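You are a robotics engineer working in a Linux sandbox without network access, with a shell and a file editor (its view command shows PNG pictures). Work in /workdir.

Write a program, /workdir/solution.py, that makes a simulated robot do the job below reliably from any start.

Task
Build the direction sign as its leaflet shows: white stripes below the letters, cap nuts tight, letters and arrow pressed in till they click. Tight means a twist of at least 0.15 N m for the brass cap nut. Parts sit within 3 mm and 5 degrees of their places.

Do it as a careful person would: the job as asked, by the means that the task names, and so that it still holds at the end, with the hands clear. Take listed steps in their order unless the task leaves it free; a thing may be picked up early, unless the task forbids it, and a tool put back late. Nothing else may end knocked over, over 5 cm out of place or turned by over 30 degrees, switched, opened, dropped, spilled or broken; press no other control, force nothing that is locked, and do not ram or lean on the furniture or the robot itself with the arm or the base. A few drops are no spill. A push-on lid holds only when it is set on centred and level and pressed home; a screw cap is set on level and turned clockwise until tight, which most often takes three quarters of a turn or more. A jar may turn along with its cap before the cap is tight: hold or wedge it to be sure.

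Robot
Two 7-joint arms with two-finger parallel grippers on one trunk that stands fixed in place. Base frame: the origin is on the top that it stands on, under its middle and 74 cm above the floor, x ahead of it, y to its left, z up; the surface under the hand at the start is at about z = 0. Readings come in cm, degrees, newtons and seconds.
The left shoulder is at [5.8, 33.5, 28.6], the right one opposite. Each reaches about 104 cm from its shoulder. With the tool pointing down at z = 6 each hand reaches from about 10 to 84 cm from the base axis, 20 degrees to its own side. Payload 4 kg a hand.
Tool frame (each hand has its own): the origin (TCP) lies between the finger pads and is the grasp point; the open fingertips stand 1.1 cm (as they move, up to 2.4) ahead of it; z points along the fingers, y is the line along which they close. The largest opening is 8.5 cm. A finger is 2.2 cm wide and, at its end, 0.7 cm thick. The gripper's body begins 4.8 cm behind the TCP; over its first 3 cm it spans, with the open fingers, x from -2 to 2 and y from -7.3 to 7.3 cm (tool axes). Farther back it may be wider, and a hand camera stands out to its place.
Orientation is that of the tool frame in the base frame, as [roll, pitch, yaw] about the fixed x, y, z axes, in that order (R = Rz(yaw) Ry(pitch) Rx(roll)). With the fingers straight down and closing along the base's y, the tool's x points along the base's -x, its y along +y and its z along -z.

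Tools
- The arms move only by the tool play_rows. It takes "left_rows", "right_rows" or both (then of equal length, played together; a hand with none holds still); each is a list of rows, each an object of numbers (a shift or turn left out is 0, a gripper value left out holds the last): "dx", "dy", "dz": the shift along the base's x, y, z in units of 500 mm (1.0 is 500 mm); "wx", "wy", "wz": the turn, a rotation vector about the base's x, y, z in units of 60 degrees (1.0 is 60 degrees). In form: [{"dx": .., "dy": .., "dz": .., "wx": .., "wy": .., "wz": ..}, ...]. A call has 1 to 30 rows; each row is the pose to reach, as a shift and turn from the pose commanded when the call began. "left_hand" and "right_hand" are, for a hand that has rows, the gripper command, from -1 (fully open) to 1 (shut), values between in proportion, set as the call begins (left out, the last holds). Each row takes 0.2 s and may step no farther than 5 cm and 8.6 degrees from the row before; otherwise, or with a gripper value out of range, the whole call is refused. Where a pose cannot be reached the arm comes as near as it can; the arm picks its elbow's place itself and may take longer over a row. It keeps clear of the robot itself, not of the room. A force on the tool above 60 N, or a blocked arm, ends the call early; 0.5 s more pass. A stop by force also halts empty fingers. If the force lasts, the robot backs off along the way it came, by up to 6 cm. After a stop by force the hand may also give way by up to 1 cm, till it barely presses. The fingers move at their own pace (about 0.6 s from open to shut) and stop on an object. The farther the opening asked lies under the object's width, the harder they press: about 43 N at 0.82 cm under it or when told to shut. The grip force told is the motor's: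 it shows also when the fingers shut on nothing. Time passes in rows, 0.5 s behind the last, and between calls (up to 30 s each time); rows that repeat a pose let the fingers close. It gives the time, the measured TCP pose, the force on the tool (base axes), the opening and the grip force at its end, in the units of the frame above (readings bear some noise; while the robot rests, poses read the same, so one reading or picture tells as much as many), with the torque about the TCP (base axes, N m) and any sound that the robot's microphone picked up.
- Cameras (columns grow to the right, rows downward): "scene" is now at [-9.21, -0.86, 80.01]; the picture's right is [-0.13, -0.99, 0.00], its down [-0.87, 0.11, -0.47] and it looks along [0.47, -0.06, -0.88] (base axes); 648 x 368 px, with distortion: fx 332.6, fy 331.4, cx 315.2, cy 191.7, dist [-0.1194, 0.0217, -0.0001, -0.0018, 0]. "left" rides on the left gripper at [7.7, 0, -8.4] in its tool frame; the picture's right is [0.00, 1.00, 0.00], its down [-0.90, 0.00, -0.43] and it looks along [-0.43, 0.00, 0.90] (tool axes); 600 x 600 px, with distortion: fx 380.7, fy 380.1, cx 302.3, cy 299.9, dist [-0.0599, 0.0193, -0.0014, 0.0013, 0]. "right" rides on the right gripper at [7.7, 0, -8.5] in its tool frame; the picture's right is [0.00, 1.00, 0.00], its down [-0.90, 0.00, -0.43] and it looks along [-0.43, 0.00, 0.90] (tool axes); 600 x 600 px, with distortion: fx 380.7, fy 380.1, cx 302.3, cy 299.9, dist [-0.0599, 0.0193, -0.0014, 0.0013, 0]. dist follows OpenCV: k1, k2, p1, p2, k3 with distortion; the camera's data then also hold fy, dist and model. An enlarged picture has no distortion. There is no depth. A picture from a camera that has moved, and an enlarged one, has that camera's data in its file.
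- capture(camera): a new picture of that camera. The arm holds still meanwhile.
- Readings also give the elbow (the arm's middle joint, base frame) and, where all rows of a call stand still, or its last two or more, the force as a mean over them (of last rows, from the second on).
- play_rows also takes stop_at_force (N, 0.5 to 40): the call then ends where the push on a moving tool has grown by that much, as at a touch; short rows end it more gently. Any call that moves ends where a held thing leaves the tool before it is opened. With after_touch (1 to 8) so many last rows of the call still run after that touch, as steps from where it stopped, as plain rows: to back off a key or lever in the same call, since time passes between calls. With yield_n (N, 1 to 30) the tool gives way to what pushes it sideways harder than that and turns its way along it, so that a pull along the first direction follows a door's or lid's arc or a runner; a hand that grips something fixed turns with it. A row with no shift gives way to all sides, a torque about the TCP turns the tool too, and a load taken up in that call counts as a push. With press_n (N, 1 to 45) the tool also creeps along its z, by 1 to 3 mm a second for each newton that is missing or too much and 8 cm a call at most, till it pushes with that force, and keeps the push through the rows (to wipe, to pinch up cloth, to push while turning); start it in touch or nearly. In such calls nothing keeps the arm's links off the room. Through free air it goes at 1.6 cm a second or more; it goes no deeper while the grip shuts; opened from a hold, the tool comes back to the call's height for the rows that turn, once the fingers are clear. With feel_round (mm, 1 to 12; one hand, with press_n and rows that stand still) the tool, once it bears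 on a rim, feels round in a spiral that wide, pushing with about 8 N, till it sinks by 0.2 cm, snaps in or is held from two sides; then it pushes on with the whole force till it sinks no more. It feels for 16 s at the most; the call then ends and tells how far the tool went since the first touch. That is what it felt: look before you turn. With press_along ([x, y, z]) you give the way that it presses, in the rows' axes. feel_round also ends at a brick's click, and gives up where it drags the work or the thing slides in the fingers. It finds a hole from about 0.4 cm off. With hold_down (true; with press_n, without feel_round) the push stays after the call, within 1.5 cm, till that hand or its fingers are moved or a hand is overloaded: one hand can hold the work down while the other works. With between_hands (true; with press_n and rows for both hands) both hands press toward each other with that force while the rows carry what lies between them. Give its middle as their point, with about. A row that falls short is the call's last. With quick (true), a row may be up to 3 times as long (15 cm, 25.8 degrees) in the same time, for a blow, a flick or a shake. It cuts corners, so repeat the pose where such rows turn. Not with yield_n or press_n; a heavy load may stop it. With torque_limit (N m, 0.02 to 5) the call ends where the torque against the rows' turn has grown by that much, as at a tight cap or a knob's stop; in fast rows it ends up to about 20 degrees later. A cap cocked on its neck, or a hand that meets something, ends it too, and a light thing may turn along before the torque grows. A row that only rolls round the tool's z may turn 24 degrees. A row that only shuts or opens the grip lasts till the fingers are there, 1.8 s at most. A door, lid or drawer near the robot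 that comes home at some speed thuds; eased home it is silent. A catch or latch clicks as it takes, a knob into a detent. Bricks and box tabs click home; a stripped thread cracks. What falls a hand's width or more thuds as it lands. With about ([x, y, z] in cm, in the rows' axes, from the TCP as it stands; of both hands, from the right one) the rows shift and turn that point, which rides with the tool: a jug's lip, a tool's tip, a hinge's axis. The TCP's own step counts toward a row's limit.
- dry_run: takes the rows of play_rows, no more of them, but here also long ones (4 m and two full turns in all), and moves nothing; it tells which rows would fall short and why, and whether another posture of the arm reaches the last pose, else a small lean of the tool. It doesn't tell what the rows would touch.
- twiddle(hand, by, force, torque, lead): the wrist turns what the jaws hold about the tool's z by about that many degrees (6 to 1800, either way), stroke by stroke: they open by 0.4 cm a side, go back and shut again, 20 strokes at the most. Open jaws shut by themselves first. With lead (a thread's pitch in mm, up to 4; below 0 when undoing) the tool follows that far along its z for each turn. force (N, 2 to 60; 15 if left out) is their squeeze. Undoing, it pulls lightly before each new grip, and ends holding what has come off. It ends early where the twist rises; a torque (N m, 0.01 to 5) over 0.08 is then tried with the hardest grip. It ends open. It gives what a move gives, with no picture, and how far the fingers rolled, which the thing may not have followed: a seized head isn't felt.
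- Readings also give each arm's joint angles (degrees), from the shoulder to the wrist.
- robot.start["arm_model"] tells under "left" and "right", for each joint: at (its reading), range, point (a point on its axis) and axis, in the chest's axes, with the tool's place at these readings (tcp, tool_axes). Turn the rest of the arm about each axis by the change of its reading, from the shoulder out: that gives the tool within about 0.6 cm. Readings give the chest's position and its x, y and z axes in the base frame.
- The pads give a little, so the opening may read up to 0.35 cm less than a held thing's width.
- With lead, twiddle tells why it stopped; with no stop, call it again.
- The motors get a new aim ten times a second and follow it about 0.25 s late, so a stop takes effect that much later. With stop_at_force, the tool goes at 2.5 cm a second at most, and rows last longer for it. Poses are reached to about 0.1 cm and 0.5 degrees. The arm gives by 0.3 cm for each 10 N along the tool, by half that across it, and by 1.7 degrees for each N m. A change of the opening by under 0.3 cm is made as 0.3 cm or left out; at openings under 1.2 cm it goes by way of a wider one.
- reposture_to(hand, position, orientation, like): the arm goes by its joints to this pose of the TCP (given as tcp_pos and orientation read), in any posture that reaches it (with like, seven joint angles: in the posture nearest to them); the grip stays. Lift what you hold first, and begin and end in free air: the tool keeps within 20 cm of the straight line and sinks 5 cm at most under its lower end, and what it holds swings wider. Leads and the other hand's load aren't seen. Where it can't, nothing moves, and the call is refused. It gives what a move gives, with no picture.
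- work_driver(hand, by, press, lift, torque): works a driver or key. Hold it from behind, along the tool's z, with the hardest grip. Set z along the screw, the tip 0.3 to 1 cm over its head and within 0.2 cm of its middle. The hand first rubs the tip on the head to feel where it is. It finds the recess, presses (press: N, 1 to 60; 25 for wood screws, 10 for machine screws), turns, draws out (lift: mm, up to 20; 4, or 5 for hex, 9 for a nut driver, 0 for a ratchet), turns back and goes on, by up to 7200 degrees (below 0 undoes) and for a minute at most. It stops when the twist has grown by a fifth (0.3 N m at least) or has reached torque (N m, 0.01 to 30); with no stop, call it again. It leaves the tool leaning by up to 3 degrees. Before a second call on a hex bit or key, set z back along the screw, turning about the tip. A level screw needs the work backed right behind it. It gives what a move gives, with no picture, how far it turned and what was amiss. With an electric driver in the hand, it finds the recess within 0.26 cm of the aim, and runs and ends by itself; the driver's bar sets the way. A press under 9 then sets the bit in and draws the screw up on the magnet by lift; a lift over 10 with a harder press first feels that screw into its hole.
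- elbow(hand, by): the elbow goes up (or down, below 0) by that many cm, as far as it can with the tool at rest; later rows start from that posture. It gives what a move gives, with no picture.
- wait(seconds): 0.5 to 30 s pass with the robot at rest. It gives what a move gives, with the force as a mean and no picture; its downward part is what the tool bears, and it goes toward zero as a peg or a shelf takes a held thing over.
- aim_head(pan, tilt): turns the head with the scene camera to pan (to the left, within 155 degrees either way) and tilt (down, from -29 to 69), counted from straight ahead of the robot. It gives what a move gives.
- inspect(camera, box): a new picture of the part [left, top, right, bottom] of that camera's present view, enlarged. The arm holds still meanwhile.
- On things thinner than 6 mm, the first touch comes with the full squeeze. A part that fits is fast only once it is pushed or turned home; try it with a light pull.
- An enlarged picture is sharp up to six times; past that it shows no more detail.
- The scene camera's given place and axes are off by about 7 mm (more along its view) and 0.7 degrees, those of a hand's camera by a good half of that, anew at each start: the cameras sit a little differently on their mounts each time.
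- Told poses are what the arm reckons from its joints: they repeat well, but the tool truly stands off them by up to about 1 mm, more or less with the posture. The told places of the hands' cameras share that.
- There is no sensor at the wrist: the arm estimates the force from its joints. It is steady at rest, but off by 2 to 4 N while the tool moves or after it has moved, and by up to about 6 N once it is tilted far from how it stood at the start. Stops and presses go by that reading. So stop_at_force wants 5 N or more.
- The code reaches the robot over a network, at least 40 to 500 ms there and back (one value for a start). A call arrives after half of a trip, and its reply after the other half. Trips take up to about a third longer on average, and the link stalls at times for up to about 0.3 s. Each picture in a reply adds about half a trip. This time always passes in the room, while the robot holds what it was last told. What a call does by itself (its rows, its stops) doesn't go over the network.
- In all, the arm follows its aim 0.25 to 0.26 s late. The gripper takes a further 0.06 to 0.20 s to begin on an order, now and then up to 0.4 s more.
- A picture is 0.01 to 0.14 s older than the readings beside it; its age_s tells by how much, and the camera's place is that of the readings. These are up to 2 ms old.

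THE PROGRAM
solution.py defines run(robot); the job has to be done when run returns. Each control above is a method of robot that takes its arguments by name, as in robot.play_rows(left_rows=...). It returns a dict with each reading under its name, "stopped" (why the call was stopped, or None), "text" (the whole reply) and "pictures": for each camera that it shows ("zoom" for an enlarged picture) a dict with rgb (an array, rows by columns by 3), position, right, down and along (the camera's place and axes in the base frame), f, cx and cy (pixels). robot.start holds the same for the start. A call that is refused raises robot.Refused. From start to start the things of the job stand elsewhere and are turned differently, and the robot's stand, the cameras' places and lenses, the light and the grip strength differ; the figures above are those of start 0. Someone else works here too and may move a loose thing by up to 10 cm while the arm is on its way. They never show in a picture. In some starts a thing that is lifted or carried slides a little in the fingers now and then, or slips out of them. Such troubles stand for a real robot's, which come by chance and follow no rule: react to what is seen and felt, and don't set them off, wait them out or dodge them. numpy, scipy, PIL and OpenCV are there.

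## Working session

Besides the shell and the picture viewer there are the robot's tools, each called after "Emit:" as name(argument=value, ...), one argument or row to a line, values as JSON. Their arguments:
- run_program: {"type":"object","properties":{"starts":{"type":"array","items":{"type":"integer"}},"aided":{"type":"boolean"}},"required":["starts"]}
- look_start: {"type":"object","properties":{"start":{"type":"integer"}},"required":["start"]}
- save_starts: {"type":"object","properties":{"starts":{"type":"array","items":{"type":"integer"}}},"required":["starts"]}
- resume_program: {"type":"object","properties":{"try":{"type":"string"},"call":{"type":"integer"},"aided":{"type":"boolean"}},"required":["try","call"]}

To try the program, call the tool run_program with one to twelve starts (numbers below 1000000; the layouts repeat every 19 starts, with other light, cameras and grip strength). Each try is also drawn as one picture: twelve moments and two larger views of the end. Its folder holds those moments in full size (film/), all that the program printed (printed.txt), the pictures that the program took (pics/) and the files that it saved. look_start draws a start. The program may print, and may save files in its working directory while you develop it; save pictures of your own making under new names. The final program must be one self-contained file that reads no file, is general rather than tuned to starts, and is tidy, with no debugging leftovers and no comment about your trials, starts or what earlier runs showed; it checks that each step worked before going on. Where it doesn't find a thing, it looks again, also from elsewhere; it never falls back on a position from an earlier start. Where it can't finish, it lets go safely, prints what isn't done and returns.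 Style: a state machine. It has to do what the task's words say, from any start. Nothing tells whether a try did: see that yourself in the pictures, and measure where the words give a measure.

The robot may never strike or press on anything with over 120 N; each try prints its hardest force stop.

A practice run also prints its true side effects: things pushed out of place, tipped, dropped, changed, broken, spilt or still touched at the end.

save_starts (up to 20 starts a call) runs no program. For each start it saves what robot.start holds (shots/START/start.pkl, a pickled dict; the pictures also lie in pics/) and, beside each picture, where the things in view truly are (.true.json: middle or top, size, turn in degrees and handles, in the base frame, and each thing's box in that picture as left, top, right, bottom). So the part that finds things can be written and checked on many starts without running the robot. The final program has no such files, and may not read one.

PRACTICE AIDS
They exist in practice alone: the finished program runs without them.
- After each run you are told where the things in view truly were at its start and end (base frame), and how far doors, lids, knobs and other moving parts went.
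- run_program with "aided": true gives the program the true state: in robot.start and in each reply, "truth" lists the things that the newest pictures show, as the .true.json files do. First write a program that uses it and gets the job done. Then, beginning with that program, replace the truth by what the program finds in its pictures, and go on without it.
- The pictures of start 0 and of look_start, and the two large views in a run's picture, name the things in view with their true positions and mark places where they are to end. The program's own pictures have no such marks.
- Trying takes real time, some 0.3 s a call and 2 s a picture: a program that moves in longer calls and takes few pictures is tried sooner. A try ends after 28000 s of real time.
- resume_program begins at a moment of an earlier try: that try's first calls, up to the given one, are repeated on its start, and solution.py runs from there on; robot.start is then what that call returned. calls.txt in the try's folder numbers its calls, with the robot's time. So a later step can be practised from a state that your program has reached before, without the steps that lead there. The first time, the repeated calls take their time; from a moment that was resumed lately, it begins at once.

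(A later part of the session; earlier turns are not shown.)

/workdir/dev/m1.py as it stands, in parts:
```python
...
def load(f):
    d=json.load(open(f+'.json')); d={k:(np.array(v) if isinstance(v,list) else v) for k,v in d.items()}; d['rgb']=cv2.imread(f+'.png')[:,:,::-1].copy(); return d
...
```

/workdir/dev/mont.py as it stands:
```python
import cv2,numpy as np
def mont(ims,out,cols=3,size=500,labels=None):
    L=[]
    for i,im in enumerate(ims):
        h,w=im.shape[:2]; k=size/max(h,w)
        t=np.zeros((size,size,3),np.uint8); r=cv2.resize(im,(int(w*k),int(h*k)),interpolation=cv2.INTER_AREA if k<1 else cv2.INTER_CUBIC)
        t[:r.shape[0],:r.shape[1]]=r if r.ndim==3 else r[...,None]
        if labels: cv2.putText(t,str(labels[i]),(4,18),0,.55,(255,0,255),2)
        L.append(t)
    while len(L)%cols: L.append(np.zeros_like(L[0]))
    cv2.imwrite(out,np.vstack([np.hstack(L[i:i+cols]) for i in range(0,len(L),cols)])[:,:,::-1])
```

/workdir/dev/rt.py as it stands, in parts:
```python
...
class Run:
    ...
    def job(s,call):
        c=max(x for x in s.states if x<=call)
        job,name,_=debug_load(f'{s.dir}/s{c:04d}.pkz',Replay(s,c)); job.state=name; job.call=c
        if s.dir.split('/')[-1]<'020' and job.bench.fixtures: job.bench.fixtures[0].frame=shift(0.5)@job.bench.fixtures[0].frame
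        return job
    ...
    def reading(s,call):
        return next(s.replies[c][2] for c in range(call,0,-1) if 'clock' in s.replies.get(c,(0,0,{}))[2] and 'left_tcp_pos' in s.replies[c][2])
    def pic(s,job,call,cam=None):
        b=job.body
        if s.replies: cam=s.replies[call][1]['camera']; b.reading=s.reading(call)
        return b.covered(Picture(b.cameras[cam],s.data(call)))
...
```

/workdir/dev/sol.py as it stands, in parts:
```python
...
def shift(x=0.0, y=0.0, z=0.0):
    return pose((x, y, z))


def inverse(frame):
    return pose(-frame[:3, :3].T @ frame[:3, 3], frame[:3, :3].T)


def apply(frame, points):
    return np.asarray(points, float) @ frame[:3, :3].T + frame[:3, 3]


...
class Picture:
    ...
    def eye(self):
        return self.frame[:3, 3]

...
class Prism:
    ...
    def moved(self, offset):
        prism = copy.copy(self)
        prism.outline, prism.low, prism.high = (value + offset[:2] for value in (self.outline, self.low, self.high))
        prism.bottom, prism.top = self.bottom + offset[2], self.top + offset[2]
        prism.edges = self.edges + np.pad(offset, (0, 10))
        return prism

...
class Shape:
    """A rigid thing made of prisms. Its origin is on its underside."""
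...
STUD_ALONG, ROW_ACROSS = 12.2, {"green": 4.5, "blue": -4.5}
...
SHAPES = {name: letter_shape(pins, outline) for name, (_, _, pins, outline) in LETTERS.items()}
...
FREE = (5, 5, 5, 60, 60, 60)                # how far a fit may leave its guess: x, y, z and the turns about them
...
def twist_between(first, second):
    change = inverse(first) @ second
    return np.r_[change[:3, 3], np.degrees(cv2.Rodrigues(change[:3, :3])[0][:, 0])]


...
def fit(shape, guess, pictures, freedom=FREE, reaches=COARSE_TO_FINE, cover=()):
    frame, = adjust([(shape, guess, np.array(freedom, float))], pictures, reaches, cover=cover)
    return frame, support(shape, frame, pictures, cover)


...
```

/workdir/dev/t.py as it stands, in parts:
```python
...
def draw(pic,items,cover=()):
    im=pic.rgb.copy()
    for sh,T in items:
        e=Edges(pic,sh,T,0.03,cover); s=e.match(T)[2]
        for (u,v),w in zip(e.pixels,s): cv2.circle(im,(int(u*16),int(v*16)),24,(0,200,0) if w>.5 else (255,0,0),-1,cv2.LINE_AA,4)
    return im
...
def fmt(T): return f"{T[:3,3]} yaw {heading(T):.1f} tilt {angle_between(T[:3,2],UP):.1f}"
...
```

View /workdir/view/a.png

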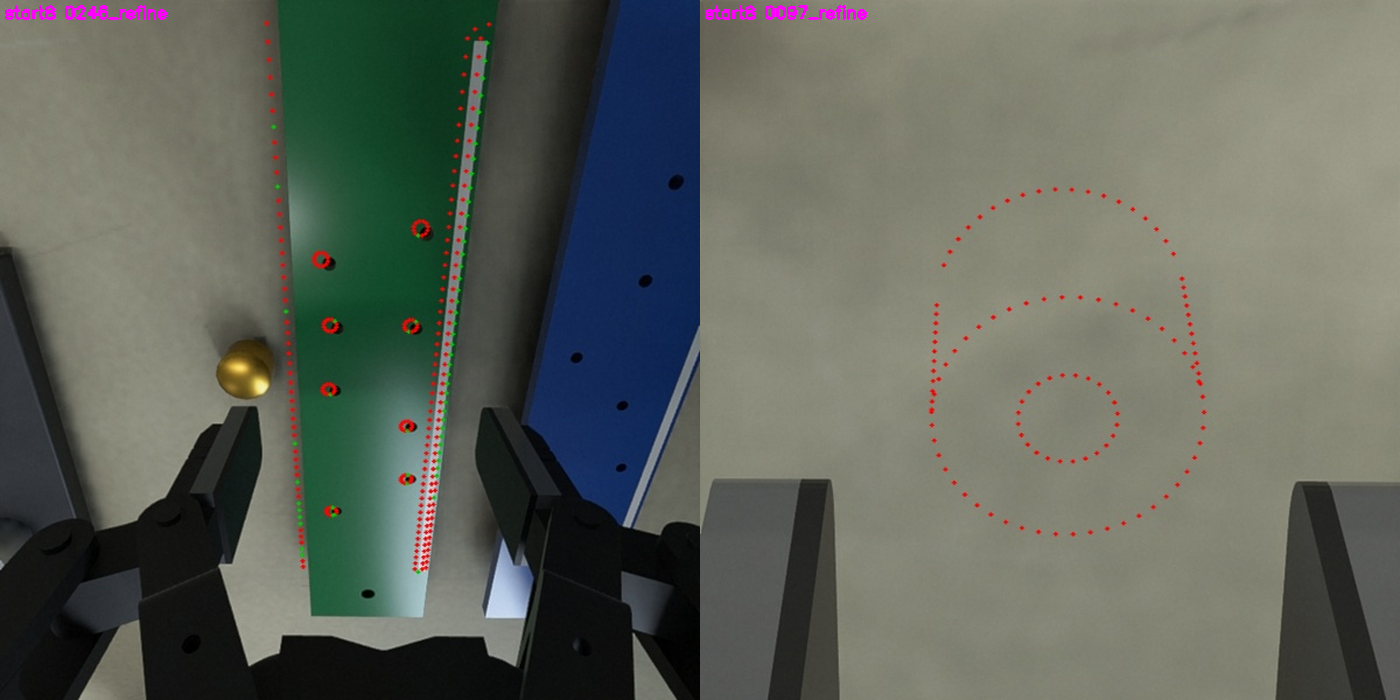

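```bash
cd /workdir && cat dev/t.py; cat src/25_pictures.py; python3 - <<'E'
import pickle
f=open('runs/022_start8/replies.pkl','rb')
while True:
    try: c,n,k,r=pickle.load(f)
    except EOFError: break
    if 36<=c<=76 and 'truth' in r:
        print(c,n,[(t.get('name'),t.get('middle') or t.get('top'),t.get('turn')) for t in r['truth'] if 'slat' in t.get('name','')])
E
```

```text
from sol import *
from mont import mont
import pickle,time,json
np.set_printoptions(precision=3,suppress=True,linewidth=170)
def draw(pic,items,cover=()):
    im=pic.rgb.copy()
    for sh,T in items:
        e=Edges(pic,sh,T,0.03,cover); s=e.match(T)[2]
        for (u,v),w in zip(e.pixels,s): cv2.circle(im,(int(u*16),int(v*16)),24,(0,200,0) if w>.5 else (255,0,0),-1,cv2.LINE_AA,4)
    return im
def cams(start,cal=True):
    C={n:Camera(n,start) for n in ('scene','left','right')}
    if cal:
        C['right'].correction=twisted(np.eye(4),np.array([-0.087,-0.009,0.735,-0.636,-0.145,-0.537])); C['left'].correction=twisted(np.eye(4),np.array([0.036,0.083,0.194,-0.177,0.09,0.239]))
    return C
def fmt(T): return f"{T[:3,3]} yaw {heading(T):.1f} tilt {angle_between(T[:3,2],UP):.1f}"
def rect(pic,T,x0,x1,y0,y1,scale=120,grid=0.5,z=0,outl=()):
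    "picture resampled on plane z of frame T; x right, y up"
    xs=np.arange(x0,x1,1/scale); ys=np.arange(y1,y0,-1/scale)
    P=np.stack([*np.meshgrid(xs,ys),np.full((len(ys),len(xs)),z)],-1)
    im=pic.sample(pic.project(apply(T,P))).clip(0,255).astype(np.uint8).copy()
    ov=im.copy()
    for g in np.arange(math.ceil(x0/grid)*grid,x1,grid):
        u=int(round((g-x0)*scale)); cv2.line(ov,(u,0),(u,len(ys)),(255,0,255) if abs(g-round(g))<1e-6 else (0,200,255),1)
        if abs(g-round(g))<1e-6: cv2.putText(im,f"{g:g}",(u+2,12),0,.45,(255,0,0),1);cv2.putText(ov,f"{g:g}",(u+2,12),0,.45,(255,0,0),1)
    for g in np.arange(math.ceil(y0/grid)*grid,y1,grid):
        v=int(round((y1-g)*scale)); cv2.line(ov,(0,v),(len(xs),v),(255,0,255) if abs(g-round(g))<1e-6 else (0,200,255),1)
        if abs(g-round(g))<1e-6: cv2.putText(im,f"{g:g}",(2,v-2),0,.45,(255,0,0),1);cv2.putText(ov,f"{g:g}",(2,v-2),0,.45,(255,0,0),1)
    im=cv2.addWeighted(im,.7,ov,.3,0)
    for o in outl:
        cv2.polylines(im,[np.round(np.c_[(o[:,0]-x0)*scale,(y1-o[:,1])*scale]*16).astype(np.int32)],True,(255,0,0),1,cv2.LINE_AA,4)
    return im
def save(im,out='../view/a.png'): cv2.imwrite(out,im[:,:,::-1])
class FakeRobot:
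    Refused=Exception
    def __init__(s,start): s.start=start
def lines(pic,items,k=1):
    im=cv2.resize(pic.rgb,None,fx=k,fy=k,interpolation=cv2.INTER_CUBIC) if k!=1 else pic.rgb.copy()
    for sh,T in items:
        l,_=sh.edges_seen_from(apply(inverse(T),pic.eye))
        for u,v in (pic.project(apply(T,l))+.5)*k-.5:
            if abs(u)<1e4 and abs(v)<1e4: cv2.circle(im,(int(u*16),int(v*16)),12,(255,0,0),-1,cv2.LINE_AA,4)
    return im
def footprint(picture,room):
    g=np.stack([*np.meshgrid(*[np.arange(l,h,1.5) for l,h in zip(*room.table)])],-1).reshape(-1,2); g=np.c_[g,np.ones(len(g))]
    g=g[picture.inside(picture.project(g))]
    return (g[:,:2].min(0)-1.5,g[:,:2].max(0)+1.5) if len(g)>10 else None

# ---------------------------------------------------------------- pictures

class Camera:
    """A camera, with the correction of its told place that the program finds."""

    def __init__(self, name, start):
        self.name = name
        self.correction = np.eye(4)
        self.first = Picture(self, start["pictures"][name])
        self.mount = inverse(tool_pose(start, name)) @ self.first.told if name in HANDS else None

    def on(self, tool):
        """The frame of a hand camera at a tool pose."""
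        return tool @ self.mount @ self.correction

    def box_round(self, tool, point, radius):
        local = apply(inverse(self.on(tool)), point)
        centre = self.first.pixels(local[None])[0]
        size = np.array(self.first.rgb.shape[1::-1])
        half = np.clip(radius * self.first.focal[0] / max(local[2], 1) * np.linalg.norm(local) / max(local[2], 1), 50, size.min() / 2)
        centre = np.clip(centre, half, size - half)
        return (*(centre - half), *(centre + half))


class Picture:
    def __init__(self, camera, data):
        self.camera = camera
        self.rgb = np.ascontiguousarray(data["rgb"])
        axes = np.array([data["right"], data["down"], data["along"]], float).T
        self.told = pose(data["position"], Rotation.from_matrix(axes).as_matrix())
        self.focal = np.array([data["f"], data.get("fy", data["f"])])
        self.centre = np.array([data["cx"], data["cy"]]) - 0.5       # counted from the first pixel's middle
        self.distortion = np.array(data.get("dist", np.zeros(5)), float)
        self.smoothed = {}
        self.cover = []                     # shapes and poses of what stands in the view
        self.spheres = np.zeros((0, 4))     # and the robot's arms and mast

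    @property
    def frame(self):
        return self.told @ self.camera.correction

    @property
    def eye(self):
        return self.frame[:3, 3]

    def pixels(self, local):
        """Pixels of points in the camera's frame; those behind it or far aside land off the picture."""
        depth = np.maximum(local[..., 2], 1e-3)
        x, y = np.clip(local[..., 0] / depth, -1.5, 1.5), np.clip(local[..., 1] / depth, -1.5, 1.5)
        if self.distortion.any():
            k1, k2, p1, p2, k3 = self.distortion
            r2 = x * x + y * y
            gain = 1 + r2 * (k1 + r2 * (k2 + r2 * k3))
            x, y = x * gain + 2 * p1 * x * y + p2 * (r2 + 2 * x * x), y * gain + p1 * (r2 + 2 * y * y) + 2 * p2 * x * y
        return np.stack([x, y], axis=-1) * self.focal + self.centre

    def project(self, points):
        return self.pixels(apply(inverse(self.frame), points))

    def inside(self, pixels, margin=2):
        return ((pixels > margin) & (pixels < np.array(self.rgb.shape[1::-1]) - 1 - margin)).all(axis=-1)

    def shows(self, points, cover=(), grow=0.08):
        """Which of the points lie in the picture with nothing in front of them."""
        eye = self.eye
        shown = self.inside(self.project(points), 4)
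        centres = self.spheres[:, :3] - eye
        rays = points[shown] - eye
        along = np.clip(unit(rays) @ centres.T, 0, np.linalg.norm(rays, axis=1)[:, None])
        aside = np.sum(centres ** 2, axis=1) - 2 * along * (unit(rays) @ centres.T) + along ** 2
        shown[shown] = (aside > (self.spheres[:, 3] + grow) ** 2).all(axis=1)
        for shape, frame in (*cover, *self.cover):
            back = inverse(frame)
            shown[shown] = ~shape.hides(apply(back, points[shown]), apply(back, eye), grow)
        return shown

    def scale(self, point):
        """Pixels to the centimetre at a point."""
        return self.focal[0] / max(apply(inverse(self.frame), point)[2], 1.0)

    def sample(self, pixels, blur=0.0):
        """Colours at a two-dimensional array of pixels."""
        blur = round(blur * 2) / 2
        if blur not in self.smoothed:
            image = self.rgb.astype(np.float32)
            self.smoothed[blur] = cv2.GaussianBlur(image, (0, 0), blur) if blur else image
        pixels = pixels.astype(np.float32)
        return cv2.remap(self.smoothed[blur], pixels[..., 0], pixels[..., 1], cv2.INTER_LINEAR,
                         borderMode=cv2.BORDER_REPLICATE)


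class Plan:
    """A part of a picture redrawn as seen from straight above, on a level plane."""

    def __init__(self, picture, low, high, height, scale):
        self.picture, self.low, self.scale, self.height = picture, np.array(low, float), scale, height
        self.columns, self.rows = np.ceil((np.array(high) - self.low) * scale).astype(int)
        self.coarse = self.places(np.stack(np.meshgrid(np.arange(-3, self.columns + 6, 3), np.arange(-3, self.rows + 6, 3)), axis=-1))
        self.cells = self.places(np.moveaxis(np.indices((self.rows, self.columns))[::-1], 0, -1))
        self.visible = self.clear_of((), 0.4)
        blur = 0.4 * picture.scale(self.coarse.mean(axis=(0, 1))) / scale
        logs = np.log(picture.sample(self.refined(picture.project(self.coarse)), np.clip(blur, 1, 4)) + 8)
        self.colours = np.stack([logs[..., 2] - logs[..., 0], logs[..., 1] - logs[..., 0], logs.mean(axis=-1)])

    def refined(self, coarse):
        rows, columns = (np.indices((self.rows, self.columns), np.float32) + 3) / 3
        return cv2.remap(coarse.astype(np.float32), columns, rows, cv2.INTER_LINEAR)

    def clear_of(self, cover, grow):
        return self.refined(self.picture.shows(self.coarse.reshape(-1, 3), cover, grow).reshape(self.coarse.shape[:2])) > 0.6

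    def places(self, pixels):
        xy = np.asarray(pixels) / self.scale + self.low
        return np.concatenate([xy, np.full((*xy.shape[:-1], 1), self.height)], axis=-1)

    def pixels(self, points):
        """Where points of any height show on the plan."""
        eye = self.picture.eye
        rays = points - eye
        return (eye[:2] + rays[..., :2] * ((self.height - eye[2]) / rays[..., 2:]) - self.low) * self.scale

    def unlike(self, table):
        """How much bluer, greener and brighter than the cells that show the table each cell is."""
        return self.colours - np.median(self.colours[:, table], axis=1)[:, None, None]
36 reposture_to [('green sign slat', None, None), ('blue sign slat', None, None)]
37 reposture_to [('green sign slat', None, None), ('blue sign slat', None, None)]
38 play_rows [('green sign slat', None, None), ('blue sign slat', None, None)]
39 capture [('green sign slat', None, None), ('blue sign slat', None, None)]
40 play_rows [('green sign slat', None, None), ('blue sign slat', None, None)]
41 capture [('green sign slat', None, None), ('blue sign slat', None, None)]
42 play_rows [('green sign slat', None, None), ('blue sign slat', None, None)]
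43 play_rows [('green sign slat', None, None), ('blue sign slat', None, None)]
44 play_rows [('green sign slat', None, None), ('blue sign slat', None, None)]
45 capture [('green sign slat', None, None), ('blue sign slat', None, None)]
46 play_rows [('green sign slat', None, None), ('blue sign slat', None, None)]
47 play_rows [('green sign slat', None, None), ('blue sign slat', None, None)]
48 play_rows [('green sign slat', None, None), ('blue sign slat', None, None)]
49 capture [('green sign slat', None, None), ('blue sign slat', None, None)]
50 play_rows [('green sign slat', None, None), ('blue sign slat', None, None)]
51 play_rows [('green sign slat', None, None), ('blue sign slat', None, None)]
52 capture [('green sign slat', None, None), ('blue sign slat', None, None)]
53 play_rows [('green sign slat', None, None), ('blue sign slat', None, None)]
54 capture [('green sign slat', None, None), ('blue sign slat', None, None)]
55 play_rows [('green sign slat', None, None), ('blue sign slat', None, None)]
56 capture [('green sign slat', None, None), ('blue sign slat', None, None)]
57 play_rows [('green sign slat', None, None), ('blue sign slat', None, None)]
58 play_rows [('green sign slat', None, None), ('blue sign slat', None, None)]
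59 capture [('green sign slat', None, None), ('blue sign slat', None, None)]
60 reposture_to [('green sign slat', None, None), ('blue sign slat', None, None)]
61 play_rows [('green sign slat', None, None), ('blue sign slat', None, None)]
62 capture [('green sign slat', None, None), ('blue sign slat', None, None)]
63 play_rows [('green sign slat', None, None), ('blue sign slat', None, None)]
64 play_rows [('green sign slat', None, None), ('blue sign slat', None, None)]
65 capture [('green sign slat', None, None), ('blue sign slat', None, None)]
66 play_rows [('green sign slat', None, None), ('blue sign slat', None, None)]
67 play_rows [('green sign slat', None, None), ('blue sign slat', None, None)]
68 capture [('green sign slat', None, None), ('blue sign slat', None, None)]
69 play_rows [('green sign slat', None, None), ('blue sign slat', None, None)]
70 play_rows [('green sign slat', None, None), ('blue sign slat', None, None)]
71 capture [('green sign slat', None, None), ('blue sign slat', None, None)]
72 play_rows [('green sign slat', None, None), ('blue sign slat', None, None)]
73 capture [('green sign slat', None, None), ('blue sign slat', None, None)]
74 reposture_to [('green sign slat', None, None), ('blue sign slat', None, None)]
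75 aim_head [('green sign slat', None, None), ('blue sign slat', None, None)]
76 capture [('green sign slat', None, None), ('blue sign slat', None, None)]
```

```bash
cd /workdir && for d in runs/021_* runs/022_*; do grep -E "calibrated" $d/log.txt | sed 's/  */ /g' | python3 -c "
import sys,re
for l in sys.stdin:
    m=re.findall(r'\[([^\[\]]*)\]',l)
    sh=[float(x) for x in m[-1].split()]
    print('$d'[5:],l.split()[3],'z',[x.split(',')[-1] for x in m[2:-1]],'n',len(sh),'min',min(sh),'mean',round(sum(sh)/len(sh),2),end=' | ')
print()"; done
cat > dev/q30.py <<'E'
from rt import *
import sys
r=Run(sys.argv[1]); job=r.job(100)
cs=[c for c,(n,k,_) in r.replies.items() if n=='capture' and k['camera']=='right' and c<76]
pics=[r.pic(job,c) for c in cs]
print([ (t['name'],{k:v for k,v in t.items() if k not in('name','box')}) for t in r.replies[cs[0]][2]['truth'] if 'slat' in t['name']])
print([ (t['name'],{k:v for k,v in t.items() if k not in('name','box')}) for t in r.replies[cs[-1]][2]['truth'] if 'slat' in t['name']])
parts=[p for p in job.bench.loose if p.kind in ROW_ACROSS]
mont([draw(p,[(q.shape,q.frame) for q in parts]) for p in pics[:6]],'../view/a.png',cols=3,size=600)
E
cd dev && python3 q30.py 022_start8
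```

```text
021_start1 left z [' -0.08'] n 13 min 0.57 mean 0.66 | 021_start1 right z [' 1.62', ' 1.63'] n 13 min 0.64 mean 0.72 | 
021_start10 left z [' -0.01'] n 13 min 0.67 mean 0.72 | 021_start10 right z [' 1.57', ' 1.57'] n 13 min 0.59 mean 0.66 | 
021_start11 left z [' 0.05'] n 13 min 0.65 mean 0.71 | 021_start11 right z [' 1.54', ' 1.56'] n 13 min 0.68 mean 0.73 | 
021_start12 left z [' -0.01'] n 13 min 0.73 mean 0.78 | 021_start12 right z [' 1.56', ' 1.57'] n 13 min 0.7 mean 0.76 | 
021_start13 left z [' 0.16'] n 13 min 0.36 mean 0.68 | 021_start13 left z [' 0.14'] n 13 min 0.56 mean 0.68 | 021_start13 right z [' 1.59', ' 1.59'] n 13 min 0.61 mean 0.73 | 
021_start14 left z [' 0.1'] n 13 min 0.49 mean 0.59 | 021_start14 right z [' 1.71', ' 1.72'] n 13 min 0.62 mean 0.74 | 
021_start15 left z [' -0.04'] n 13 min 0.59 mean 0.68 | 021_start15 right z [' 1.59', ' 1.59'] n 13 min 0.69 mean 0.74 | 
021_start16 left z [' -0.01'] n 13 min 0.51 mean 0.59 | 021_start16 right z [' 1.38', ' 1.43'] n 13 min 0.52 mean 0.62 | 
021_start17 left z [' -0.06'] n 13 min 0.64 mean 0.71 | 021_start17 right z [' 1.56', ' 1.57'] n 13 min 0.73 mean 0.83 | 
021_start18 left z [' 0.11'] n 13 min 0.53 mean 0.59 | 021_start18 right z [' 1.61', ' 1.59'] n 13 min 0.7 mean 0.77 | 
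022_start12 left z [' -0.0'] n 13 min 0.73 mean 0.78 | 022_start12 right z [' 1.55', ' 1.55'] n 13 min 0.69 mean 0.75 | 
022_start13 left z [' 0.2'] n 13 min 0.32 mean 0.68 | 022_start13 left z [' 0.2'] n 13 min 0.44 mean 0.67 | 022_start13 right z [' 1.62', ' 1.63'] n 13 min 0.69 mean 0.74 | 
022_start15 left z [' -0.01'] n 13 min 0.56 mean 0.69 | 022_start15 right z [' 1.62', ' 1.62'] n 13 min 0.7 mean 0.74 | 
022_start2 left z [' 0.0'] n 13 min 0.54 mean 0.63 | 022_start2 right z [' 1.72', ' 1.72'] n 13 min 0.53 mean 0.62 | 
022_start3 left z [' -0.2'] n 13 min 0.43 mean 0.6 | 022_start3 right z [' 1.6', ' 1.6'] n 13 min 0.75 mean 0.84 | 
022_start4 left z [' -0.06'] n 13 min 0.61 mean 0.66 | 022_start4 right z [' 1.55', ' 1.56'] n 13 min 0.73 mean 0.81 | 
022_start5 left z [' -0.15'] n 13 min 0.63 mean 0.73 | 022_start5 right z [' 1.6', ' 1.58'] n 13 min 0.6 mean 0.64 | 
022_start6 left z [' -0.02'] n 13 min 0.72 mean 0.77 | 022_start6 right z [' 1.73', ' 1.73'] n 13 min 0.52 mean 0.65 | 
022_start8 left z [' -0.0'] n 13 min 0.68 mean 0.72 | 022_start8 right z [' 1.44', ' 1.41'] n 13 min 0.43 mean 0.67 | 
022_start9 left z [' -0.03'] n 13 min 0.59 mean 0.7 | 022_start9 right z [' 1.63', ' 1.62'] n 13 min 0.64 mean 0.69 | 
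[('green sign slat', {'centre': [37.2, -43.0, 1.9], 'size': [28.0, 5.8, 0.6], 'yaw': 0.0, 'tilt': 0, 'foot_top_z': [1.6, 2.2]}), ('blue sign slat', {'centre': [37.2, -52.0, 1.9], 'size': [28.0, 5.8, 0.6], 'yaw': 0.0, 'tilt': 0, 'foot_top_z': [1.6, 2.2]})]
[('green sign slat', {'centre': [37.2, -43.0, 1.9], 'size': [28.0, 5.8, 0.6], 'yaw': 0.0, 'tilt': 0, 'foot_top_z': [1.6, 2.2]}), ('blue sign slat', {'centre': [37.2, -52.0, 1.9], 'size': [28.0, 5.8, 0.6], 'yaw': 0.0, 'tilt': 0, 'foot_top_z': [1.6, 2.2]})]
```

View /workdir/view/a.png

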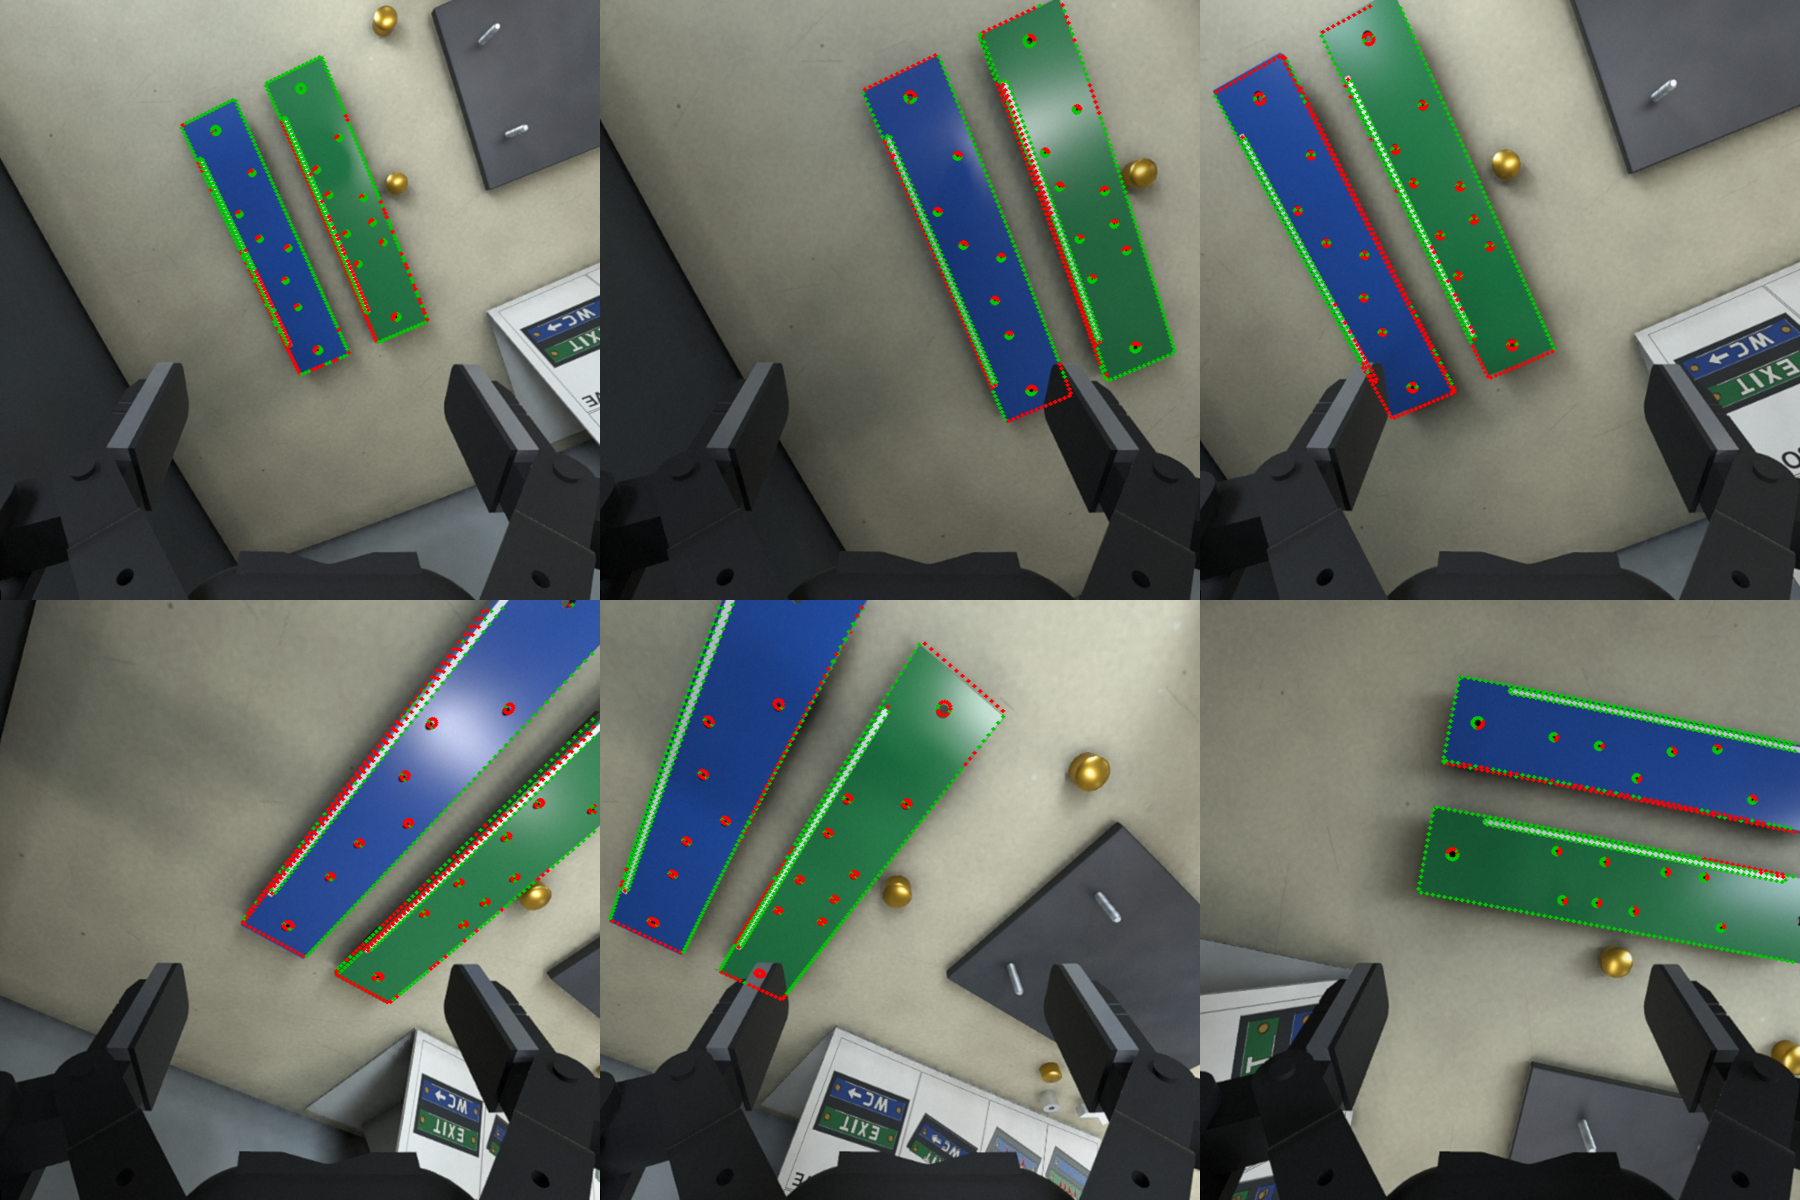

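```bash
cd /workdir/dev && cat > q31.py <<'E'
from rt import *
import sys
r=Run(sys.argv[1]); job=r.job(100); hand=sys.argv[2]
cs=[c for c,(n,k,_) in r.replies.items() if n=='capture' and k['camera']==hand and c<90][-13:]
pics=[r.pic(job,c) for c in cs]
cam=job.body.cameras[hand]
print('used',twist_between(np.eye(4),cam.correction))
if hand=='right':
    T={t['name'].split()[0]:t['centre'] for t in r.replies[cs[0]][2]['truth'] if 'slat' in t['name']}
    sh=Shape(SHAPES['green'].prisms[0],SHAPES['blue'].prisms[0].moved(np.array([0,-9.,0]))); F=shift(*T['green'][:2],1.6)
    known=[p for p in job.bench.loose if p.kind=='green'][0]; print(fmt(known.frame))
else:
    sh=SHAPES['board']; F=job.bench.fixtures[0].frame; F=shift(*F[:2,3])
c0=cam.correction.copy(); out=[]
for c,p in zip(cs,pics):
    cam.correction=c0
    f,s=fit(sh,F,[p],FREE,(0.3,0.2,0.13,0.08,0.05,0.04,0.03,0.03))
    true=F@inverse(f)@p.frame
    tw=twist_between(p.told,true); out.append(tw)
    mid=apply(F,sh.middle)
    print(c,round(s,2),tw,'| shift of middle',(apply(f,sh.middle)-mid).round(2),r.reading(c)[hand+'_joint angles'])
print(np.median(out,axis=0))
E
python3 q31.py 022_start8 right; python3 q31.py 022_start4 right
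```

```text
used [-0.514  0.081 -0.184  0.414 -0.147 -0.565]
[ 37.218 -43.033   1.441] yaw -0.0 tilt 0.4
39 0.79 [-0.648  0.201 -0.309  0.622 -0.069 -0.379] | shift of middle [ 0.06  0.03 -0.16] [6.8, 26.0, 49.9, 82.5, -15.7, 92.8, -161.6]
41 0.7 [-0.526  0.048 -0.319  0.565 -0.087 -0.419] | shift of middle [ 0.08 -0.08 -0.15] [-5.6, 33.4, 48.5, 91.9, -18.9, 77.8, -147.1]
45 0.69 [-0.467  0.199 -0.36   0.306 -0.104 -0.55 ] | shift of middle [-0.15 -0.01 -0.19] [-44.4, 37.1, -50.6, 89.5, 22.3, 78.5, 145.2]
49 0.67 [-0.398  0.017 -0.311  0.398  0.033 -0.387] | shift of middle [ 0.2  -0.11 -0.13] [-18.8, 22.9, 25.9, 107.0, -22.3, 52.3, -88.5]
52 0.79 [-0.507  0.062 -0.402  0.44   0.108 -0.486] | shift of middle [ 0.19 -0.02 -0.14] [-3.1, 2.3, 23.7, 133.6, -12.5, 41.2, -109.0]
54 0.71 [-0.478  0.041 -0.387  0.208 -0.121 -0.658] | shift of middle [ 0.05 -0.02 -0.21] [19.5, 21.9, 10.0, 115.0, 28.4, 47.3, -110.1]
56 0.76 [-0.559  0.025 -0.397  0.268  0.052 -0.648] | shift of middle [ 0.04 -0.02 -0.18] [27.3, 13.1, 13.6, 129.3, 22.9, 52.2, -134.9]
59 0.69 [-0.485  0.142 -0.354  0.61  -0.198 -0.427] | shift of middle [-0.05 -0.01 -0.17] [-15.7, 58.1, 30.7, 62.3, -11.9, 96.3, -152.4]
62 0.78 [-0.51   0.122 -0.367  0.371 -0.045 -0.57 ] | shift of middle [-0.03 -0.03 -0.18] [-27.8, 33.7, -23.9, 96.8, 11.3, 65.3, 163.1]
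65 0.75 [-0.485  0.167 -0.37   0.383 -0.102 -0.652] | shift of middle [-0.03 -0.04 -0.2 ] [-34.5, -0.1, -8.6, 130.9, 9.0, 44.8, 120.1]
68 0.72 [-0.461  0.094 -0.37   0.297 -0.036 -0.576] | shift of middle [-0.09 -0.05 -0.16] [-19.8, 20.0, -12.5, 105.9, 14.8, 52.7, 99.6]
71 0.76 [-0.453  0.049 -0.363  0.341 -0.405 -0.626] | shift of middle [ 0.03 -0.05 -0.13] [-65.0, 14.0, -5.8, 129.7, -21.9, 48.2, 134.8]
73 0.68 [-0.519  0.009 -0.309  0.185 -0.285 -0.567] | shift of middle [ 0.04 -0.04 -0.13] [-56.1, 24.3, -0.5, 112.4, -27.6, 47.4, 110.4]
[-0.485  0.062 -0.363  0.371 -0.087 -0.567]
used [ 0.261 -0.078 -0.847 -0.376  0.099  0.139]
[ 27.117 -38.027   1.545] yaw 0.0 tilt 0.3
42 0.81 [ 0.171  0.123 -0.855 -0.188  0.286  0.207] | shift of middle [-0.08 -0.02 -0.07] [38.7, 15.2, 79.5, 102.4, -11.1, 87.4, -160.7]
44 0.73 [ 0.199  0.04  -0.842 -0.227  0.303  0.217] | shift of middle [-0.06 -0.03 -0.07] [12.1, 26.1, 70.4, 112.4, -18.0, 70.7, -138.0]
48 0.73 [ 0.264  0.099 -0.907 -0.185  0.235  0.182] | shift of middle [-0.09 -0.05 -0.09] [-31.7, 17.4, -27.6, 110.0, 4.0, 67.1, 158.2]
52 0.73 [ 0.196 -0.02  -0.83  -0.453  0.118  0.214] | shift of middle [-0.11 -0.02 -0.05] [-16.1, 10.3, 30.4, 125.2, -18.4, 46.2, -85.4]
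55 0.81 [ 0.142 -0.008 -0.928 -0.437  0.274  0.192] | shift of middle [-0.08 -0.01 -0.08] [41.8, 7.2, 35.1, 132.1, 2.7, 53.2, -152.6]
57 0.76 [ 0.201 -0.095 -0.887 -0.472  0.082  0.123] | shift of middle [-0.06 -0.04 -0.04] [46.4, 13.8, 24.5, 129.6, 25.7, 45.7, -120.6]
59 0.83 [ 0.124 -0.023 -0.936 -0.417  0.303  0.211] | shift of middle [-0.07 -0.02 -0.07] [48.7, 15.2, 29.8, 128.0, 6.0, 59.2, -151.9]
62 0.76 [ 0.265  0.079 -0.905 -0.237  0.201  0.141] | shift of middle [-0.12 -0.02 -0.08] [-3.9, 49.3, 43.3, 91.3, -15.1, 81.5, -143.0]
65 0.82 [ 0.235  0.064 -0.914 -0.299  0.309  0.131] | shift of middle [-0.12 -0.03 -0.06] [-22.6, 32.9, -22.0, 105.4, 7.7, 67.1, 163.0]
68 0.78 [ 0.314  0.069 -0.878 -0.095  0.141  0.181] | shift of middle [-0.08 -0.02 -0.09] [-49.9, -6.7, -1.6, 136.6, -2.0, 52.3, 150.6]
71 0.78 [ 0.346  0.036 -0.891 -0.19   0.052  0.148] | shift of middle [-0.06 -0.03 -0.08] [-18.0, 7.8, -15.6, 122.8, 13.1, 49.0, 94.9]
74 0.82 [ 0.353  0.029 -0.905 -0.049  0.026  0.124] | shift of middle [-0.06 -0.03 -0.1 ] [-68.6, 13.2, 0.0, 131.1, -11.2, 54.1, 160.4]
76 0.72 [ 0.352 -0.12  -0.85  -0.309 -0.045  0.12 ] | shift of middle [-0.07 -0.02 -0.04] [-63.1, 15.0, 3.7, 128.4, -29.7, 45.2, 125.0]
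[ 0.235  0.036 -0.891 -0.237  0.201  0.181]
```

```bash
cd /workdir && cat src/20_arm.py | sed -n 1,100p
```

```text
# ---------------------------------------------------------------- the arms

# Spheres (x, y, z, radius) round the wrist, the gripper's body and the camera, in the tool frame.
WRIST_SPHERES = [(0, 0, -24, 4.5), (0, 0, -19, 4.5), (0, 0, -15, 4.3), (0, 0, -11, 4.0), (0, 0, -7, 2.8), (5.6, 2.5, -15, 2.3),
                 (5.6, -2.5, -15, 2.3), (8.2, 0, -10.5, 2.2), (-4.4, 0, -9.6, 1.7), (-4.4, 0, -11.5, 1.7)]
# Spheres along the links: (joint from, joint to, fraction, radius).
LINK_SPHERES = np.array([
    (1, 3, 0.0, 6.5), (1, 3, 0.2, 5.0), (1, 3, 0.4, 4.8), (1, 3, 0.6, 4.8), (1, 3, 0.8, 5.0),
    (3, 5, 0.0, 6.5), (3, 5, 0.25, 4.8), (3, 5, 0.5, 4.2), (3, 5, 0.75, 4.2), (3, 5, 1.0, 5.2)])
MAST_SPHERES = np.array(
    [(0, 0, 0, 5.2), (0, 0, 2.5, 5.0), (0, 0, 6, 3.6), (-5, 0, 9, 4.0), (-10, 0, 82, 8.0)]
    + [(x, y, 9.5, 1.5) for x in (6.1, 4.4, 2.7) for y in (-1.4, 0, 1.4)]
    + [(2.3 - 0.265 * z, 0, z, 2.5) for z in range(9, 76, 3)], float)
FINGER_WIDTH, FINGER_THICKNESS, FULL_OPENING = 2.2, 0.7, 8.52


def finger_reach(opening):
    """How far the fingertips stand ahead of the TCP."""
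    return math.sqrt(5.715 ** 2 - (opening / 2 - 0.55) ** 2) - 3.28


def hand_spheres(opening):
    """Spheres round the hand at an opening; the finger pads are treated apart."""
    knuckle, joint = np.array([0, 5.3 + 0.08 * opening, -7.2 - 0.25 * opening, 1.6]), np.array([0, 2.2 + 0.43 * opening, -3.4 - 0.15 * opening, 1.6])
    finger = np.array([knuckle, joint, (knuckle + joint) / 2, (0, 1.2 + opening / 4, -5.8, 2.1)])
    return np.concatenate([WRIST_SPHERES, finger, finger * (1, -1, 1, 1)])


class Arm:
    """Kinematics of one arm; the methods take many postures at once."""

    def __init__(self, name, start):
        model = start["arm_model"][name]
        chest = pose(start["chest position"], np.array(start["chest axes"]).T)
        self.name = name
        self.at = np.array(model["at"])
        self.limits = np.array(model["range"])
        self.points = apply(chest, model["point"])
        self.axes = unit(np.array(model["axis"]) @ chest[:3, :3].T)
        self.tool = chest @ pose(model["tcp"], Rotation.from_matrix(np.array(model["tool_axes"]).T).as_matrix())
        points, axes, tool = (value[0] for value in self.chain(np.zeros(7)))
        self.signs = np.sign(axes[:, 1] + axes[:, 2])
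        self.shoulder = np.array([points[0, 0], points[0, 1], points[1, 2]])
        self.upper, self.fore = points[3, 2] - points[1, 2], points[5, 2] - points[3, 2]
        self.hand_length = tool[2, 3] - points[5, 2]
        self.foot_spheres = np.array([(*self.shoulder[:2], z, 4.8) for z in range(0, 25, 4)])
        self.load = np.zeros((0, 4))

    def chain(self, postures):
        """Joint points, joint axes and tool poses."""
        postures = np.atleast_2d(postures)
        count = len(postures)
        turns = Rotation.from_rotvec(((postures - self.at)[..., None] * self.axes).reshape(-1, 3), degrees=True)
        turns = turns.as_matrix().reshape(count, 7, 3, 3)
        frame = np.tile(np.eye(4), (count, 1, 1))
        step = frame.copy()
        points, axes = np.empty((count, 7, 3)), np.empty((count, 7, 3))
        for j in range(7):
            points[:, j] = frame[:, :3, :3] @ self.points[j] + frame[:, :3, 3]
            axes[:, j] = frame[:, :3, :3] @ self.axes[j]
            step[:, :3, :3] = turns[:, j]
            step[:, :3, 3] = self.points[j] - turns[:, j] @ self.points[j]
            frame = frame @ step
        return points, axes, frame @ self.tool

    def spheres(self, postures, opening=FULL_OPENING):
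        """Centres (postures x spheres x 3) and radii of the spheres round the links, hand and load."""
        points, _, tools = self.chain(postures)
        first, second = points[:, LINK_SPHERES[:, 0].astype(int)], points[:, LINK_SPHERES[:, 1].astype(int)]
        links = first + (second - first) * LINK_SPHERES[:, 2, None]
        carried = np.concatenate([hand_spheres(opening), self.load])
        hand = carried[:, :3] @ tools[:, :3, :3].transpose(0, 2, 1) + tools[:, None, :3, 3]
        return np.concatenate([links, hand], axis=1), np.r_[LINK_SPHERES[:, 3], carried[:, 3]]

    def outline_spheres(self, posture, with_hand):
        """Spheres close enough together to tell what the arm hides."""
        centres, radii = self.spheres(posture)
        spheres, links = np.c_[centres[0], radii], len(LINK_SPHERES)
        halfway = (spheres[:links - 1] + spheres[1:links]) / 2
        return np.concatenate([spheres[:None if with_hand else links], halfway])

    def settle(self, postures, target):
        """Newton steps from the postures to the tool pose; also tells which of them got there."""
        postures = np.array(np.atleast_2d(postures), float)
        for step in range(7):
            points, axes, tools = self.chain(postures)
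            twist = np.radians(turn_vector(target[:3, :3] @ tools[:, :3, :3].transpose(0, 2, 1)))
            error = np.c_[target[:3, 3] - tools[:, :3, 3], 30 * twist]
            reached = np.abs(error).max(axis=1) < 0.03
            if reached.all() or step == 6:
                break
            jacobian = np.concatenate([np.cross(axes, tools[:, None, :3, 3] - points), 30 * axes], axis=2)
            normal = jacobian.transpose(0, 2, 1) @ jacobian + 0.05 * np.eye(6)
            postures += np.clip(np.degrees((jacobian @ np.linalg.solve(normal, error[..., None]))[..., 0]), -20, 20)
        return postures, reached

    def follow(self, posture, poses):
        """The postures that the arm will take along a row of tool poses, or None where it cannot."""
        postures = []
```

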